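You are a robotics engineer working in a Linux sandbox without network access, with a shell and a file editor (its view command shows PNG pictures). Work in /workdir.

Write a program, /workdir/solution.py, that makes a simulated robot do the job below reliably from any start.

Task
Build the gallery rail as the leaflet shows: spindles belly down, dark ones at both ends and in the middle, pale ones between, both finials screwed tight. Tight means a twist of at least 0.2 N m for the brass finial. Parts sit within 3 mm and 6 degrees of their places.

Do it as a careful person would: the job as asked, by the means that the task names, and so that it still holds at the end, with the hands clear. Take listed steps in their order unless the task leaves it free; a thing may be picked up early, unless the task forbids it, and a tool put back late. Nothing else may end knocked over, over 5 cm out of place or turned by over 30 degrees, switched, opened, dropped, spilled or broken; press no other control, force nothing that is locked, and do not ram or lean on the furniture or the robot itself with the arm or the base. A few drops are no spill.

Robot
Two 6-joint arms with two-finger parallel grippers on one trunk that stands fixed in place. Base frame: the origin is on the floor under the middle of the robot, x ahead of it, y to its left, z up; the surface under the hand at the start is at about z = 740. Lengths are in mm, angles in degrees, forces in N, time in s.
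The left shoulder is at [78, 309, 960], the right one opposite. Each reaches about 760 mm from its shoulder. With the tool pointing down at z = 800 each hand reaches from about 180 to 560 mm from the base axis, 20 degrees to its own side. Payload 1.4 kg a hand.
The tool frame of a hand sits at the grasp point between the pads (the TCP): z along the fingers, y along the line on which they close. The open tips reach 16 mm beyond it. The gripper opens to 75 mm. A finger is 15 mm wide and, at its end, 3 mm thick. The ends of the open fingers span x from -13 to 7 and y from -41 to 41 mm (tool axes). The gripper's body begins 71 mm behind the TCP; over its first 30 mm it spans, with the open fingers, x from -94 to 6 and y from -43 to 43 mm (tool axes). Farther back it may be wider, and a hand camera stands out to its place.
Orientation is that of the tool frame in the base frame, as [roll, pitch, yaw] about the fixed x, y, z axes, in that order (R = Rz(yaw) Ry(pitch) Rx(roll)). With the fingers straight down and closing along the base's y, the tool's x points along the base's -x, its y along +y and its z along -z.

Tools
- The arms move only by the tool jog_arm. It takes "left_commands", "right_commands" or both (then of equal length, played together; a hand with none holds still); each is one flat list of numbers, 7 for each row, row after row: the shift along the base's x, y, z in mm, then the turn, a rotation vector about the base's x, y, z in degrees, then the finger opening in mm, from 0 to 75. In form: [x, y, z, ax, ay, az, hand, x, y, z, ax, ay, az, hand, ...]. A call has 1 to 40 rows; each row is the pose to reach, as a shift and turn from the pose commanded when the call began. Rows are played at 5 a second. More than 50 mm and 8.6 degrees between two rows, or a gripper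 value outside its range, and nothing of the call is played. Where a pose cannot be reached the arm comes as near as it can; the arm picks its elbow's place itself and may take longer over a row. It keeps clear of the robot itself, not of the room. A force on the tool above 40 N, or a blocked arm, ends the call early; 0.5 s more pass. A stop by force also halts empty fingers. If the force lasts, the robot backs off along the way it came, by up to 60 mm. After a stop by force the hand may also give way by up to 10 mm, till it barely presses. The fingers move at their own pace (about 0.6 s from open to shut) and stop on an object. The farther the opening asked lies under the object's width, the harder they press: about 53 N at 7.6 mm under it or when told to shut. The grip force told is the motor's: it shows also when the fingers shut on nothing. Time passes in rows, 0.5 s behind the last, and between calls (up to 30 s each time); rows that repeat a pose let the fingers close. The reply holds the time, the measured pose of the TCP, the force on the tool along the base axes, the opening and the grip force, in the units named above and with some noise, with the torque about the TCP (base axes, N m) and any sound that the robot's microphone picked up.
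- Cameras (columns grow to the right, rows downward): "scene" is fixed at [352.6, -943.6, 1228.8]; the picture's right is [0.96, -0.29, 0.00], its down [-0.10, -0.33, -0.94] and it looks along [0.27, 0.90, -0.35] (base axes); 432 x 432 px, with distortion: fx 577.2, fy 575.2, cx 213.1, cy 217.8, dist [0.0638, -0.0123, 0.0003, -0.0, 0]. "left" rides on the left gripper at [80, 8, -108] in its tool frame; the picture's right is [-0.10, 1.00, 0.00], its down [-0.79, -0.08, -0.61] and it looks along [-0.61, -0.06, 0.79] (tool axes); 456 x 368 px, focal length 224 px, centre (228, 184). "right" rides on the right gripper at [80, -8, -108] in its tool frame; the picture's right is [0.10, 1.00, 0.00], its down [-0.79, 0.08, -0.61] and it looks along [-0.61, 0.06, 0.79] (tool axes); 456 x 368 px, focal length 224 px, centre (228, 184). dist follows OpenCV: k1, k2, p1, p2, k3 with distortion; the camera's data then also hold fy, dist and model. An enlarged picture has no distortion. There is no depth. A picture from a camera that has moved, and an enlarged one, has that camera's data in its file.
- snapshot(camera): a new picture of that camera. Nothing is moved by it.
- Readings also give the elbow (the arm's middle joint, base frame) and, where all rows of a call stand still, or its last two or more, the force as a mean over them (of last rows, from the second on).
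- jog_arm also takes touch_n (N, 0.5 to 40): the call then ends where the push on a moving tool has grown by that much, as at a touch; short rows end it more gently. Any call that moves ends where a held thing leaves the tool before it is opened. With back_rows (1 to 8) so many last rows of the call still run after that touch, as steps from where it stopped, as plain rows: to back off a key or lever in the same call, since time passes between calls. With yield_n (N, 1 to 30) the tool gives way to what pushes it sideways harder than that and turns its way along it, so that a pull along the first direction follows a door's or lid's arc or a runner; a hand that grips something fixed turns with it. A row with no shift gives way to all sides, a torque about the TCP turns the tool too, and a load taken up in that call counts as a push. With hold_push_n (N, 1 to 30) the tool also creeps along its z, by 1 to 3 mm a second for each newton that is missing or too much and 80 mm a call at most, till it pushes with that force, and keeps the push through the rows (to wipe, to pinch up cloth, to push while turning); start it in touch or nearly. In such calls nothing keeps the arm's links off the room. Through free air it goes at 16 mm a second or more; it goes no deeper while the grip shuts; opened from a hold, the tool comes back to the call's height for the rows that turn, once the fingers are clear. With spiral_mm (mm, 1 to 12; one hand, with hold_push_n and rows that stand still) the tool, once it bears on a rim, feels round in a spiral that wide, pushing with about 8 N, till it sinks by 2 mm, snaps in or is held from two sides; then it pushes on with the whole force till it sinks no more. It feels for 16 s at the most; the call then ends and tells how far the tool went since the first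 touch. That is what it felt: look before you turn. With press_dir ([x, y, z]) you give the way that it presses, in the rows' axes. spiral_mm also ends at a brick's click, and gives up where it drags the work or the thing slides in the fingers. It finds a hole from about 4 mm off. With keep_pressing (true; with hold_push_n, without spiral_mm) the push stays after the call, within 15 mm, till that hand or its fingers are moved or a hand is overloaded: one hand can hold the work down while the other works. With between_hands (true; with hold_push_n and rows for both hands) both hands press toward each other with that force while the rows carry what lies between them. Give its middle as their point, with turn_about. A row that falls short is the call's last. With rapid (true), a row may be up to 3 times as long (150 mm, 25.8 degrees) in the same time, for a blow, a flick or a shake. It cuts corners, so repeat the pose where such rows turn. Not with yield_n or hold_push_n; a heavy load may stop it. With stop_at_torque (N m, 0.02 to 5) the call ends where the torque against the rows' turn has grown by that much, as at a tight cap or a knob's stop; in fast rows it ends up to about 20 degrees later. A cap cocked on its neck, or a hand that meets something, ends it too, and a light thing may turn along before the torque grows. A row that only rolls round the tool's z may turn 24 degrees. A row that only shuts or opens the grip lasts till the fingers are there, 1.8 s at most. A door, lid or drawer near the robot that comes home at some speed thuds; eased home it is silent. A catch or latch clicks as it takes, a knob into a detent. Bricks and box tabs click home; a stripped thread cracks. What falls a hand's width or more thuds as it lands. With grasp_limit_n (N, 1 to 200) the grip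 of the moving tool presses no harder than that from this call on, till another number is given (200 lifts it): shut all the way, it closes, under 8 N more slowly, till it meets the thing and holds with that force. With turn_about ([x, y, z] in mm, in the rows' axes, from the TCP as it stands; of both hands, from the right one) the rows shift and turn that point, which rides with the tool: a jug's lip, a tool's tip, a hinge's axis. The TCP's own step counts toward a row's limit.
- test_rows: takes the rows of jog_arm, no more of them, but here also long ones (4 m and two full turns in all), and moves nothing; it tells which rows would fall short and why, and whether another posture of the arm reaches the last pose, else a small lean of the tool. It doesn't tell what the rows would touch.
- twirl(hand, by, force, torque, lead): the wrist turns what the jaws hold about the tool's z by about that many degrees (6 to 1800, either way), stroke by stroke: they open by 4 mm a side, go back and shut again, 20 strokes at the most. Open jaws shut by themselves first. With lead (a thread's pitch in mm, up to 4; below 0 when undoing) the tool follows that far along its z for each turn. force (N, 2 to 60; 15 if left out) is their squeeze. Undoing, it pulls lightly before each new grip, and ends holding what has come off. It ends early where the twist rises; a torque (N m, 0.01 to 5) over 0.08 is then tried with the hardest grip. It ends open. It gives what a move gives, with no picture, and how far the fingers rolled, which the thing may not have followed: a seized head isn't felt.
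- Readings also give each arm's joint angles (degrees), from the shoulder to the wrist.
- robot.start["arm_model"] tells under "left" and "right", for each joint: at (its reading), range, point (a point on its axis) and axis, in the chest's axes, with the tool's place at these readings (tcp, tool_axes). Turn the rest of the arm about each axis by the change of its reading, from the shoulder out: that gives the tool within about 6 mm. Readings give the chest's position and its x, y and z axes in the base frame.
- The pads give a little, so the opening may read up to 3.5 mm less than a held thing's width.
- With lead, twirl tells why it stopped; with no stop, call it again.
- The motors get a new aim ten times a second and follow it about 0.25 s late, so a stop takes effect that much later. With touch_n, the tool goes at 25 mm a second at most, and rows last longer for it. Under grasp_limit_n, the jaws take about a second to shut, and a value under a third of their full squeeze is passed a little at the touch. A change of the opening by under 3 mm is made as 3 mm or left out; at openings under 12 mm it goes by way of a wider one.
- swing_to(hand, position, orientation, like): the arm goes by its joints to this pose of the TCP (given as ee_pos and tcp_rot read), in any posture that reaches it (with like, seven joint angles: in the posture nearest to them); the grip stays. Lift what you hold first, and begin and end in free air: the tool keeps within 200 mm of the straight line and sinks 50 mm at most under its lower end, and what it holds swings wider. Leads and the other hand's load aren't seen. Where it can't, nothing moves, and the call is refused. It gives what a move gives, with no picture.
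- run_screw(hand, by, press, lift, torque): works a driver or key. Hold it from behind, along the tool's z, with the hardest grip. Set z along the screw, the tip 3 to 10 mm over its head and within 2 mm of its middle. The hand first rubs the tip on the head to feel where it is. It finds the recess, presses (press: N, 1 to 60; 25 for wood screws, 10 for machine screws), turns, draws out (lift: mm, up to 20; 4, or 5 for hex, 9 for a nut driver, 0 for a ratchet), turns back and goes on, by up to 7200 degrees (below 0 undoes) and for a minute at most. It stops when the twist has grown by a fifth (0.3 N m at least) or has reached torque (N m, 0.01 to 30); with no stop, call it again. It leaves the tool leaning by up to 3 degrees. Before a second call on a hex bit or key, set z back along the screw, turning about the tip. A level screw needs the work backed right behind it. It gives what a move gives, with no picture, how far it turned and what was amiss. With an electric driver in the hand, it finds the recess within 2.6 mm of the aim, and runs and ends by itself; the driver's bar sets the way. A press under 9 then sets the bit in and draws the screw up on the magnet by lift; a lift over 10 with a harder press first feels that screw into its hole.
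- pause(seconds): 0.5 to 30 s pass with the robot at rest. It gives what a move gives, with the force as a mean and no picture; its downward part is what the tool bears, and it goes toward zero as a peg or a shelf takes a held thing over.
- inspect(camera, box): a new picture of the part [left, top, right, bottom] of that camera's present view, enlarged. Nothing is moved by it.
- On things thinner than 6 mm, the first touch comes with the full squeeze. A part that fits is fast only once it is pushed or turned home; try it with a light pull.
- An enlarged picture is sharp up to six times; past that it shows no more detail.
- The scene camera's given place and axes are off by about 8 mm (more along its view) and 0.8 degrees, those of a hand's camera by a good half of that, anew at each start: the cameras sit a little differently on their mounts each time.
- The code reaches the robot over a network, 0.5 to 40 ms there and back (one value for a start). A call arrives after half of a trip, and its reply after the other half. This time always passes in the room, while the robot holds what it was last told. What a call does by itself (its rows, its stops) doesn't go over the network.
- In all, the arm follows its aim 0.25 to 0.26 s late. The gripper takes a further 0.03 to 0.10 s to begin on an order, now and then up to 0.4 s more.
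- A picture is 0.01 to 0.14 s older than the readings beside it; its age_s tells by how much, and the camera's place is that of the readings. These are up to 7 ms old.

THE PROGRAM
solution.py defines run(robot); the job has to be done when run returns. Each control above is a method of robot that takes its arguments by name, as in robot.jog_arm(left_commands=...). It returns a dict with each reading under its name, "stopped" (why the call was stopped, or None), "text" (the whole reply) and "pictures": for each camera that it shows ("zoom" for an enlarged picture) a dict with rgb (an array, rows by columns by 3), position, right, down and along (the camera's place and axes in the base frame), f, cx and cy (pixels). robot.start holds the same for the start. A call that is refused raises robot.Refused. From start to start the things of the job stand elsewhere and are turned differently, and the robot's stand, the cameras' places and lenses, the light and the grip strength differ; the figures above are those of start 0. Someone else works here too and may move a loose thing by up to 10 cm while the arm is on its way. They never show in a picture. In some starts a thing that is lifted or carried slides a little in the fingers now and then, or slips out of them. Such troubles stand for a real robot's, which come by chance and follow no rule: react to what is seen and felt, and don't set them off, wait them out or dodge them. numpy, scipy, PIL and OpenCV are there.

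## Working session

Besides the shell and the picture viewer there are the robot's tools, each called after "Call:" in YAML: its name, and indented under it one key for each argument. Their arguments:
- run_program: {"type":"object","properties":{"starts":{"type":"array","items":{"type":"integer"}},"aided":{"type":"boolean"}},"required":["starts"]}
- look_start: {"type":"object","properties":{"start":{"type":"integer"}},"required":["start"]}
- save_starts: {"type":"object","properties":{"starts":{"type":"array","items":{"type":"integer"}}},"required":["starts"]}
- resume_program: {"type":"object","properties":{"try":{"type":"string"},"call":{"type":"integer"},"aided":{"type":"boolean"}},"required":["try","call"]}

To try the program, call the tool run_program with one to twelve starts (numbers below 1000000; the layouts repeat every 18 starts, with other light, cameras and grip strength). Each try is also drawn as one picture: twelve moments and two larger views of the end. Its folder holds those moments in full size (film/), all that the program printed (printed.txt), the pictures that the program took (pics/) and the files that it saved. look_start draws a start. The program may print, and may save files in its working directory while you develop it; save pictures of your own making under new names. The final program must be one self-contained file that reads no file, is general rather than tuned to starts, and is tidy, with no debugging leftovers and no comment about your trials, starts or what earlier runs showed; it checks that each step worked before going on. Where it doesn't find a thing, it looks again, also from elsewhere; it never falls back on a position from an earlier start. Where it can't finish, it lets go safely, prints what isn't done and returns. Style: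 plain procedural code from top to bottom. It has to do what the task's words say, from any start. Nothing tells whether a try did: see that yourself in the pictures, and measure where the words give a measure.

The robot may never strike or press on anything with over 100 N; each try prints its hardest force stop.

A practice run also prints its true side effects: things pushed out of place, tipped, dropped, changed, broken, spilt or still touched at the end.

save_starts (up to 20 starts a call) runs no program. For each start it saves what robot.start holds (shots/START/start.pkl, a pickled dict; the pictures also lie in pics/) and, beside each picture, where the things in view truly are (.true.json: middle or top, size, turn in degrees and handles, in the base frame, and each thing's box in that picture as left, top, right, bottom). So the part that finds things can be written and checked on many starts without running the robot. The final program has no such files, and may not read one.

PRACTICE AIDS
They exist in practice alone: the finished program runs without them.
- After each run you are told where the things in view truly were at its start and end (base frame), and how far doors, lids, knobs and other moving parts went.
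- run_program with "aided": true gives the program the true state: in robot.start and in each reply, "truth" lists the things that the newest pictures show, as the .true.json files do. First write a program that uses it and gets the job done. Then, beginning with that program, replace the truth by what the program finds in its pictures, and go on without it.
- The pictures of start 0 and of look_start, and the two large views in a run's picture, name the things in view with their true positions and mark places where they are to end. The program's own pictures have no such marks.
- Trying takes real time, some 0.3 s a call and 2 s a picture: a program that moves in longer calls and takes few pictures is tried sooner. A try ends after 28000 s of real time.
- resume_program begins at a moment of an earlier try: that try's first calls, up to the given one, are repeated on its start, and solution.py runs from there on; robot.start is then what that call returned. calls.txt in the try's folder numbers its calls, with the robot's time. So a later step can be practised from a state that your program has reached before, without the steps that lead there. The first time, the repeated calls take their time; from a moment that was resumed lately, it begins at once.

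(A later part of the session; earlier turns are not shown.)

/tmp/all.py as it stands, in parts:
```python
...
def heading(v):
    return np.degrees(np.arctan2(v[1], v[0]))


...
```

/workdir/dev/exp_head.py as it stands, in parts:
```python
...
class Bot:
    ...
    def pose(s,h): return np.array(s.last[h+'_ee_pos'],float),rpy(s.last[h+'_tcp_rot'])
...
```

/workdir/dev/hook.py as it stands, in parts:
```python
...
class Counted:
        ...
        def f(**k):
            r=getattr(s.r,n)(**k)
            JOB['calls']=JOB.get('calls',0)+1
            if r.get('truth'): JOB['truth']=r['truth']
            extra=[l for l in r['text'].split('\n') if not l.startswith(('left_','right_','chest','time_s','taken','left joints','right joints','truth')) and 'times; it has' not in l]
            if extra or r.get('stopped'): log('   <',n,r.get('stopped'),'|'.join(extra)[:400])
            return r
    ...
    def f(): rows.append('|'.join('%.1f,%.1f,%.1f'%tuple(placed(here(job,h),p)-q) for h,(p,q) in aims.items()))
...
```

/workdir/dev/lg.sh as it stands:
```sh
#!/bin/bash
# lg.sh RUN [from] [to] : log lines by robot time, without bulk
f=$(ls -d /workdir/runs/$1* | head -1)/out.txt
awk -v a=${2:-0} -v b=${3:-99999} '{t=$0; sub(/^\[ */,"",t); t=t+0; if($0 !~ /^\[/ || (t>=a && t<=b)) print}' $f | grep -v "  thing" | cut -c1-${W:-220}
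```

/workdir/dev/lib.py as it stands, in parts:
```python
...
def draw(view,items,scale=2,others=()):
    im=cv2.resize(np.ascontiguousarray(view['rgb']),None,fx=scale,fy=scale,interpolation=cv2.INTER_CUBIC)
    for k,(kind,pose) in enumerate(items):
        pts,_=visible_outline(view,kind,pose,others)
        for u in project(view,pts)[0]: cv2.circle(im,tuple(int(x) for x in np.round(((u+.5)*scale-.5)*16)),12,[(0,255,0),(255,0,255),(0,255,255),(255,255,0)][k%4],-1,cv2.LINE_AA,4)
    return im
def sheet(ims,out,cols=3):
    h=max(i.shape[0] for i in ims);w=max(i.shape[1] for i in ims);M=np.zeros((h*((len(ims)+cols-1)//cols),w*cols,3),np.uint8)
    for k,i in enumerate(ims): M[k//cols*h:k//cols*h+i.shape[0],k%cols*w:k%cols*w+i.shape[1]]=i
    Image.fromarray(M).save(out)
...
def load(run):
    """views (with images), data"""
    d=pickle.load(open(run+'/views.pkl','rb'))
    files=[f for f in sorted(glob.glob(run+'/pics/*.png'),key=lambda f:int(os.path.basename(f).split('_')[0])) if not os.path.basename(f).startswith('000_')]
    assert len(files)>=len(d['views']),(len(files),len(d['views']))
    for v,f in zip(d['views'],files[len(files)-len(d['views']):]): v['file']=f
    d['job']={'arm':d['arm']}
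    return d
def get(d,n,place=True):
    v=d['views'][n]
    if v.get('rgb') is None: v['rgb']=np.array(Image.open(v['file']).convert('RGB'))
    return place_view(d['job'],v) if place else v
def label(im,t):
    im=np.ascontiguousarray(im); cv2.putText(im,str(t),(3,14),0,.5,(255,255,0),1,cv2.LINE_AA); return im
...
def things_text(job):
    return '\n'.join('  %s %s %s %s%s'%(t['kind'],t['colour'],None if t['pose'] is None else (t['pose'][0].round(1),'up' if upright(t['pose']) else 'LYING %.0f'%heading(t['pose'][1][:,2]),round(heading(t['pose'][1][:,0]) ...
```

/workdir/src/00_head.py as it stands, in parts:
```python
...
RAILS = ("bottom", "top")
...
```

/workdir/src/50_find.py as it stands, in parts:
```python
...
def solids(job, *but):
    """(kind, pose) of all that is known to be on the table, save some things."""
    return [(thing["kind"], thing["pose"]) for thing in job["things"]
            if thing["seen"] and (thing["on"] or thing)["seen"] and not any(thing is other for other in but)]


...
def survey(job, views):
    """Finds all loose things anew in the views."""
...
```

View /workdir/out/fits.png

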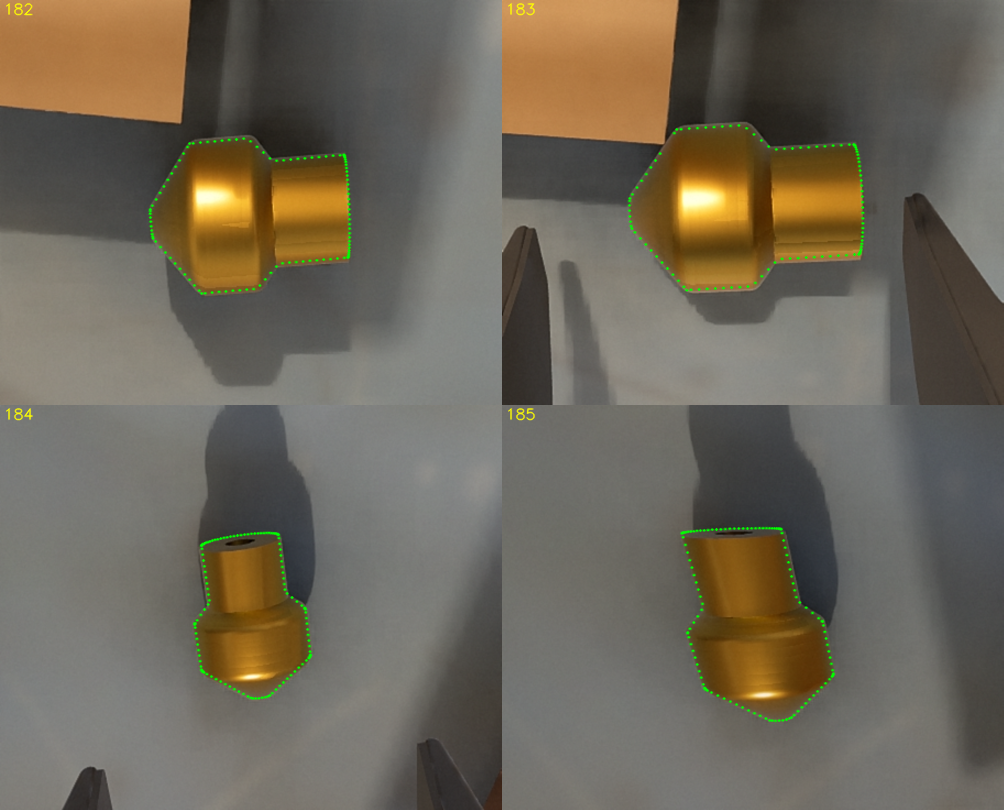

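```bash
cd /workdir && W=200 dev/lg.sh 050_start96 90 805 | grep -E "mouth|CHECK|look_at_rail|take|TROUBLE" | cut -c1-190 | head -70; cat dev/resume.py dev/build.sh
```

```text
[   98 c91 v60] CHECKPOINT stock 91
[  121 c93 v61]     fit look_at_rail bottom v60 share 0.97 n 193 moved [ 0.85 -0.46  0.  ] turn [ 0.    0.   -0.12]
[  121 c94 v62]     fit look_at_rail bottom v61 share 0.98 n 192 moved [ 0.08 -0.28  0.  ] turn [0.   0.   0.11]
[  145 c113 v63]     fit look_at_rail bottom v62 share 0.97 n 191 moved [-3.23  0.26  0.  ] turn [ 0.    0.   -0.31]
[  145 c114 v64]     fit look_at_rail bottom v63 share 0.98 n 190 moved [-5.8   0.29  0.  ] turn [ 0.    0.   -0.27]
[  145 c114 v64] CHECKPOINT drawn 114
[  145 c114 v64] > take ('left', 'post', 'red', '[304.2 290.4 796. ] yaw -45 pitch 15', '->', '[431.8 215.3 816. ] yaw -15 pitch 15', np.float64(1.9))
[  167 c132 v68]     sight foot [-0.8  0.4 20.2] tilt [0.2 0.1] mouth [431.6 214.8 855. ]
[  174 c143 v70]     sight foot [-0.1  0.1  4.1] tilt [0.6 0.1] mouth [431.7 214.6 855.1]
[  211 c179 v72]     sight foot [-1.5 -0.2  5.7] tilt [ 1.1 -0.3] mouth [431.9 215.3 855. ]
[  241 c215 v74] CHECKPOINT post 215
[  241 c215 v74] > take ('right', 'post', 'red', '[ 768.5 -255.8  796. ] yaw 0 pitch 63', '->', '[ 429.2 -214.7  816. ] yaw 15 pitch 63', np.float64(34.0))
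[  263 c233 v78]     sight foot [ 0.5 -2.6 20. ] tilt [0.2 0.2] mouth [ 428.8 -214.3  854.5]
[  268 c241 v80]     sight foot [0.  0.4 4.8] tilt [0.3 0.3] mouth [ 428.9 -214.4  854.6]
[  302 c281 v82] CHECKPOINT post 281
[  302 c281 v82] > take ('left', 'spindle', 'red', '[456.2 310.1 827. ] yaw 0 pitch 15', '->', '[431.5 167.5 825. ] yaw -15 pitch 15', np.float64(0.7))
[  328 c303 v86]     sight foot [ 0.3  0.2 24.1] tilt [-0.2  0.7] mouth [431.6 167.9 760. ]
[  333 c312 v88]     sight foot [0.3 0.  4.3] tilt [-0.2  0.8] mouth [431.6 167.5 760.1]
[  351 c332 v90] CHECKPOINT spindle 332
[  351 c332 v90] > take ('left', 'spindle', 'tan', '[501.5 311.3 827. ] yaw 0 pitch 15', '->', '[431.2 119.7 825. ] yaw -30 pitch 15', np.float64(1.0))
[  376 c354 v94]     sight foot [ 0.4  0.8 24.3] tilt [-0.3  0.3] mouth [431.7 120.1 760.1]
[  381 c363 v96]     sight foot [-0.6  1.1  3.6] tilt [-0.1  0.1] mouth [431.3 119.5 760.2]
[  407 c394 v98] CHECKPOINT spindle 394
[  407 c394 v98] > take ('left', 'spindle', 'red', '[544.9 309.2 827. ] yaw 0 pitch 15', '->', '[430.6  24.2 825. ] yaw -30 pitch 15', np.float64(1.3))
[  434 c417 v102]     sight foot [-0.2  0.7 24.1] tilt [-0.5  0.4] mouth [431.   23.9 760.3]
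[  439 c426 v104]     sight foot [-0.6  1.   2.5] tilt [-0.2  0.3] mouth [430.7  23.6 760.3]
[  458 c448 v106] CHECKPOINT spindle 448
[  458 c448 v106] > take ('left', 'spindle', 'tan', '[589.  308.6 827. ] yaw 0 pitch 25', '->', '[430.9  71.9 825. ] yaw -30 pitch 25', np.float64(3.1))
[  485 c470 v110]     sight foot [-0.8 -0.2 24.1] tilt [-0.3  0.3] mouth [431.7  72.9 760.1]
[  490 c479 v112]     sight foot [0.7 0.4 5.3] tilt [-0.4  0.2] mouth [431.2  72.7 759.9]
[  515 c508 v114] CHECKPOINT spindle 508
[  515 c508 v114] > take ('right', 'spindle', 'tan', '[ 441.4 -315.8  827. ] yaw 0 pitch 15', '->', '[ 429.7 -119.2  825. ] yaw 30 pitch 15', np.float64(0.9))
[  539 c529 v118]     sight foot [-1.9 -1.8 23.5] tilt [0.1 0. ] mouth [ 431.1 -119.   760.7]
[  544 c537 v120]     sight foot [ 0.9 -0.5  4.8] tilt [-0.  -0.1] mouth [ 430.6 -118.1  760.8]
[  572 c571 v122] CHECKPOINT spindle 571
[  572 c571 v122] > take ('right', 'spindle', 'red', '[ 485.7 -315.1  827. ] yaw 0 pitch 15', '->', '[ 429.4 -166.9  825. ] yaw 15 pitch 15', np.float64(0.8))
[  596 c592 v126]     sight foot [-4.3 -0.5 23. ] tilt [1.9 0.1] mouth [ 430.7 -166.5  760.8]
[  603 c604 v128]     sight foot [0.2 0.2 4.1] tilt [0.5 0.1] mouth [ 431.1 -166.7  761.1]
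[  621 c624 v130] CHECKPOINT spindle 624
[  621 c624 v130] > take ('right', 'spindle', 'tan', '[ 528.8 -312.6  827. ] yaw 0 pitch 15', '->', '[430.  -71.4 825. ] yaw 30 pitch 15', np.float64(1.0))
[  646 c647 v134]     sight foot [-1.   0.  23.8] tilt [-0.2 -0.4] mouth [431.3 -71.4 760.7]
[  652 c656 v136]     sight foot [-0.2  0.3  3.4] tilt [ 0.  -0.3] mouth [431.4 -71.7 760.7]
[  675 c683 v138] CHECKPOINT spindle 683
[  675 c683 v138] > take ('right', 'spindle', 'red', '[ 572.  -310.9  827. ] yaw 0 pitch 25', '->', '[430.3 -23.6 825. ] yaw 30 pitch 25', np.float64(3.4))
[  701 c705 v142]     sight foot [-2.9 -0.5 22.7] tilt [ 0.  -0.4] mouth [431.7 -23.9 760.8]
[  708 c716 v144]     sight foot [ 1.1 -0.7  4.5] tilt [-0.2 -0.4] mouth [431.2 -23.5 760.6]
[  727 c738 v146] CHECKPOINT spindle 738
[  732 c740 v147]     fit look_at_rail top v146 share 1.00 n 164 moved [7.74 2.18 0.  ] turn [ 0.   0.  -0.2]
[  732 c741 v148]     fit look_at_rail top v147 share 1.00 n 170 moved [6.34 3.9  0.  ] turn [ 0.    0.   -0.15]
[  734 c743 v149]     fit look_at_rail top v148 share 0.98 n 254 moved [ 0.79 -0.81  0.  ] turn [0.   0.   0.12]
[  734 c744 v150]     fit look_at_rail top v149 share 0.97 n 250 moved [0.22 0.71 0.  ] turn [ 0.    0.   -0.01]
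[  775 c789 v152] CHECKPOINT top 789
[  775 c789 v152] > take ('left', 'finial', 'brass', '[470.2 397.1 759.5] yaw 48 pitch 15', '->', '[329.8 462.8 759.5] yaw 30 pitch 15', np.float64(1.6))
[  801 c794 v154] TROUBLE a finial isn't where it was @ look_again < take < set_aside < bring < fit_part
def begin(robot): return restore(robot)
_lr=look_round; _first=[1]
def look_round(job,lean):
    if _first: _first.pop(); return
    return _lr(job,lean)

#!/bin/bash
cd /workdir
if [ -n "$1" ]; then cat src/*.py dev/hook.py "$@" > solution.py; else cat src/*.py > solution.py; fi
python3 -c "compile(open('solution.py').read(),'s','exec')"
```

```bash
cd /workdir && ls dev; cat > dev/sv96.py <<'E'
exec(open('dev/lib.py').read())
run=glob.glob('runs/%s*'%sys.argv[1])[0]; d=load(run)
job=pickle.load(open(run+'/ck_%s.pkl'%sys.argv[2],'rb')); d['job']=job
views=[get(d,n) for n in range(int(sys.argv[3]),int(sys.argv[3])+28)]
_fr=fit_resting
def fit_resting(views,kind,colour,pose,known,search,turning=0):
    r=_fr(views,kind,colour,pose,known,search,turning)
    if kind in RAILS: print(kind,pose[0].round(0),'->',r[0][0].round(1),round(heading(r[0][1][:,0]),1),'fit %.2f'%r[1])
    return r
t=time.time(); survey(job,views); print(things_text(job),time.time()-t)
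ims=[label(draw(v,solids(job),1),v['n']) for v in views if v['n']-int(sys.argv[3]) in (0,1,2,3,8,9,10,11,14,15,16,17)]
sheet(ims,'out/f.png',4)
E
python3 dev/sv96.py 050_start96 789 154
```

```text
body.py
build.sh
c1.py
c2.py
c3.py
c4.py
c5.py
c6.py
c7.py
dr.sh
drop.py
e1.py
e2.py
e3.py
e4.py
e5.py
ed.py
exp_head.py
f1.py
fits.py
full.py
g1.py
h1.py
h2.py
h3.py
h4.py
hook.py
j1.py
j1a.py
j2.py
j3.py
kin.py
lay.py
lg.sh
lib.py
m1.py
m2.py
m3.py
m4.py
m5.py
m6.py
mont.py
p1.py
p2.py
p3.py
p4.py
p5.py
p6.py
prof.py
q1.py
q2.py
q3.py
q4.py
q5.py
q6.py
q7.py
q8.py
q9.py
r1.py
r2.py
r3.py
r4.py
r5.py
r6.py
r7.py
r8.py
r9.py
refit.py
resume.py
retight.py
s1.py
s2.py
s3.py
s4.py
s5.py
s6.py
s7.py
s8.py
s9.py
sum.sh
t1.py
t2.py
tab.py
x1.py
x2.py
bottom [430.   0. 740.] -> [430.5   1.  740. ] 89.6 fit 0.07
bottom [425.   8. 740.] -> [425.   8. 740.] 88.0 fit 0.00
bottom [479. -34. 740.] -> [475.3 -34.7 740. ] 89.9 fit 0.52
bottom [737.  -7. 740.] -> [743.8  -8.5 740. ] 84.0 fit 0.09
  bottom red (array([475.3, -34.7, 740. ]), 'up', 90) 
  top red (array([475.3, -34.7, 830. ]), 'up', 90)  done
  block tan (array([ 503.9, -313.9,  740. ]), 'up', 2) 
  block tan (array([521. , 310.2, 740. ]), 'up', -1) 
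  spindle red (array([475.2, -58.6, 748. ]), 'up', 90)  done
  spindle red (array([ 475.1, -201.9,  748. ]), 'up', 90)  done
  spindle red (array([475.3, -10.8, 748. ]), 'up', 90)  done
  spindle red (array([475.4, 132.6, 748. ]), 'up', 90)  done
  spindle tan (array([ 475.2, -106.3,  748. ]), 'up', 90)  done
  spindle tan (array([ 475.1, -154.1,  748. ]), 'up', 90)  done
  spindle tan (array([475.3,  37. , 748. ]), 'up', 90)  done
  spindle tan (array([475.4,  84.8, 748. ]), 'up', 90)  done
  post red (array([475.5, 180.3, 760. ]), 'up', 90)  done
  post red (array([ 475.1, -249.7,  760. ]), 'up', 90)  done
  finial brass (array([ 513.9, -442.8,  740. ]), 'up', 0) 
  finial brass (array([401.1, 355.2, 752.5]), 'LYING 9', 9) 
  rod None (array([475.5, 180.3, 760. ]), 'up', 90)  done
  rod None (array([ 475.1, -249.7,  760. ]), 'up', 90)  done 7.122324705123901
```

View /workdir/out/f.png

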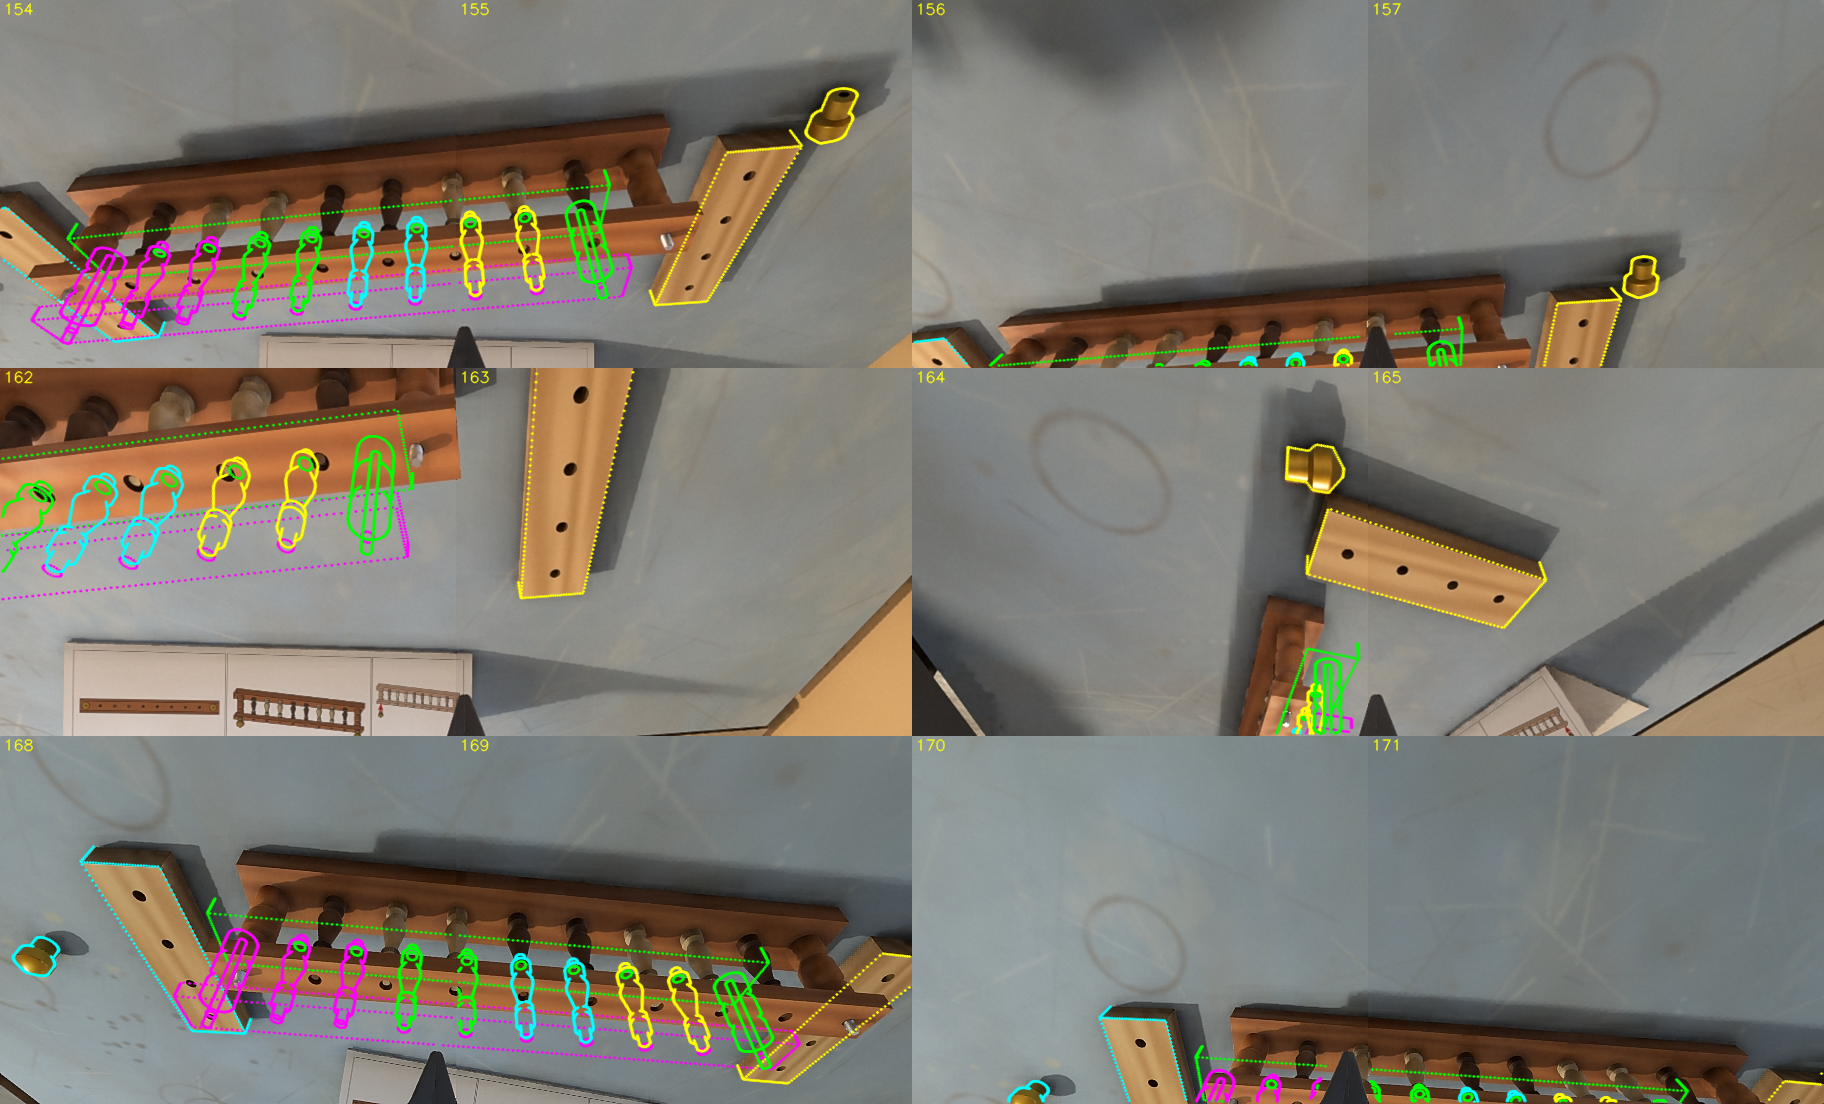

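```bash
cd /workdir && grep -c "CHECKPOINT round" runs/0[345]*/out.txt | grep -v ":0" ; echo; for f in runs/04[0-9]*/out.txt runs/05*/out.txt; do n=$(grep -c "creep 1.5 False" $f); [ $n -gt 0 ] && echo $f $n; done; python3 - <<'E'
import json,glob
for f in glob.glob('/workdir/shots/14/pics/*scene*.true.json'):
    for t in json.load(open(f))['things']: print(t['name'],t['centre'],t.get('size'))
E
sed -n 1,75p src/40_calib.py
```

```text
runs/033_start7/out.txt:9
runs/034_start4/out.txt:9
runs/034_start7/out.txt:9
runs/035_start36/out.txt:2
runs/035_start42/out.txt:9
runs/035_start49/out.txt:9
runs/036_start37/out.txt:1
runs/036_start41/out.txt:9
runs/036_start48/out.txt:1
runs/036_start52/out.txt:9
runs/038_start52/out.txt:11
runs/040_start54/out.txt:2
runs/041_start63/out.txt:1
runs/041_start67/out.txt:11
runs/041_start71/out.txt:1
runs/041_start72/out.txt:11
runs/042_start64/out.txt:8
runs/043_start64/out.txt:3
runs/044_start71/out.txt:7
runs/045_start71/out.txt:8
runs/046_start71/out.txt:7
runs/047_start77/out.txt:2
runs/047_start80/out.txt:2
runs/047_start88/out.txt:1
runs/050_start96/out.txt:11

runs/040_start54/out.txt 1
runs/041_start68/out.txt 2
runs/047_start84/out.txt 1
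runs/050_start100/out.txt 1
runs/050_start104/out.txt 4
runs/050_start96/out.txt 1
bottom rail [567.0, -82.0, 798.0] [470.0, 50.0, 115.0]
top rail [429.0, -81.0, 747.0] [470.0, 32.0, 14.0]
end post [500.0, 103.0, 775.0] [24.0, 24.0, 70.0]
end post [267.0, -395.0, 775.0] [24.0, 24.0, 70.0]
dark spindle [440.0, 205.0, 797.0] [18.0, 18.0, 94.0]
pale spindle [484.0, 203.0, 797.0] [18.0, 18.0, 94.0]
pale spindle [590.0, -388.0, 797.0] [18.0, 18.0, 94.0]
dark spindle [546.0, -390.0, 797.0] [18.0, 18.0, 94.0]
dark spindle [528.0, 202.0, 797.0] [18.0, 18.0, 94.0]
pale spindle [502.0, -392.0, 797.0] [18.0, 18.0, 94.0]
pale spindle [572.0, 201.0, 797.0] [18.0, 18.0, 94.0]
dark spindle [634.0, -386.0, 797.0] [18.0, 18.0, 94.0]
brass finial [400.0, 311.0, 753.0] [26.0, 26.0, 35.0]
brass finial [581.0, -525.0, 757.0] [26.0, 26.0, 35.0]
spindle block [506.0, 203.0, 751.0] [56.0, 180.0, 22.0]
spindle block [568.0, -389.0, 751.0] [56.0, 180.0, 22.0]
# ---------------------------------------------------------------- colours and holes

def colour_ratios(view):
    log = np.log(cv2.GaussianBlur(view["rgb"].astype(np.float32), (0, 0), 1.0) + 6)
    return log[..., :1] - log[..., 1:]


def table_grey(view):
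    """The log ratios red/green and red/blue of the table's top in a wide view."""
    ratios = colour_ratios(view)
    rows, columns = np.mgrid[4:ratios.shape[0]:8, 4:ratios.shape[1]:8].reshape(2, -1)
    ground = on_plane(view, np.c_[columns, rows], TABLE)
    table = (free_mask(view)[rows, columns] > 0) & (np.abs(ground[:, :2] - [460, 0]) < [230, 560]).all(1)
    found = ratios[rows, columns][table | (table.sum() < 60)]
    return np.median(found[found[:, 1] <= np.percentile(found[:, 1], 75)], axis=0)


def ramp(values, low, high):
    return np.clip((values - low) / (high - low), 0, 1).astype(np.float32)


def colour_map(view, colour):
    """How much (0 to 1) each pixel looks like any wood, the red wood, the blocks' wood or brass."""
    if ("colour", colour) not in view:
        red, warm = np.moveaxis(colour_ratios(view) - view["grey"], -1, 0)
        ruddy = red - 0.33 * warm
        view["colour", colour] = free_mask(view) * {
            "wood": lambda: ramp(warm, 0.22, 0.4),
            "red": lambda: ramp(warm, 0.3, 0.5) * ramp(ruddy, 0.085, 0.12),
            "tan": lambda: ramp(warm, 0.25, 0.42) * ramp(ruddy, 0.125, 0.095) * ramp(ruddy, -0.04, 0),
            "brass": lambda: ramp(warm, 0.3, 0.55) * ramp(ruddy, 0.005, -0.025)}[colour]()
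    return view["colour", colour]


def find_holes(view):
    """Pixel places of small dark spots with wood all round them."""
    red = cv2.GaussianBlur(view["rgb"][..., 0].astype(np.float32), (0, 0), 0.8)
    ground = cv2.morphologyEx(red, cv2.MORPH_CLOSE, cv2.getStructuringElement(cv2.MORPH_ELLIPSE, (33, 33)))
    labels, _ = ndimage.label(red < 0.65 * ground)
    wood, spots = colour_map(view, "wood"), []
    for label, box in enumerate(ndimage.find_objects(labels), 1):
        if any(part.start < 4 or part.stop > size - 4 for part, size in zip(box, red.shape)):
            continue
        box = tuple(slice(part.start - 4, part.stop + 4) for part in box)
        spot = labels[box] == label
        if not 5 <= spot.sum() < 900:
            continue
        wide = ndimage.binary_dilation(spot, iterations=2)
        ring = ndimage.binary_dilation(wide, iterations=2) & ~wide
        light = np.median(red[box][ring])
        if wood[box][ring].mean() > 0.9 and red[box][spot].min() < 0.58 * light:
            weight = ramp(red[box], 0.85 * light, 0.5 * light) * wide
            spots.append((np.mgrid[box] * weight).sum((1, 2))[::-1] / weight.sum())
    return np.array(spots).reshape(-1, 2)


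def board_pose(place):
    """The pose of a board that lies on the table at (x, y, heading)."""
    return np.array([place[0], place[1], TABLE]), yawed(place[2])


def on_board(kind, pose, along, across=0.0):
    """Points on a board's top."""
    along, across = np.broadcast_arrays(np.asarray(along, float), across)
    return pose[0] + np.stack([along, across, np.full(along.shape, BOARD[kind][2])], -1) @ pose[1].T


def colour_at(views, colour, points):
    """The mean of a colour at points over the views that show them, and whether any does."""
    pixels = [project(view, points)[0] for view in views]
    seen = sum(sample(free_mask(view), p) for view, p in zip(views, pixels))
    return sum(sample(colour_map(view, colour), p) for view, p in zip(views, pixels)) / np.maximum(seen, 0.5), seen > 0.5


def hole_rows(points):
```

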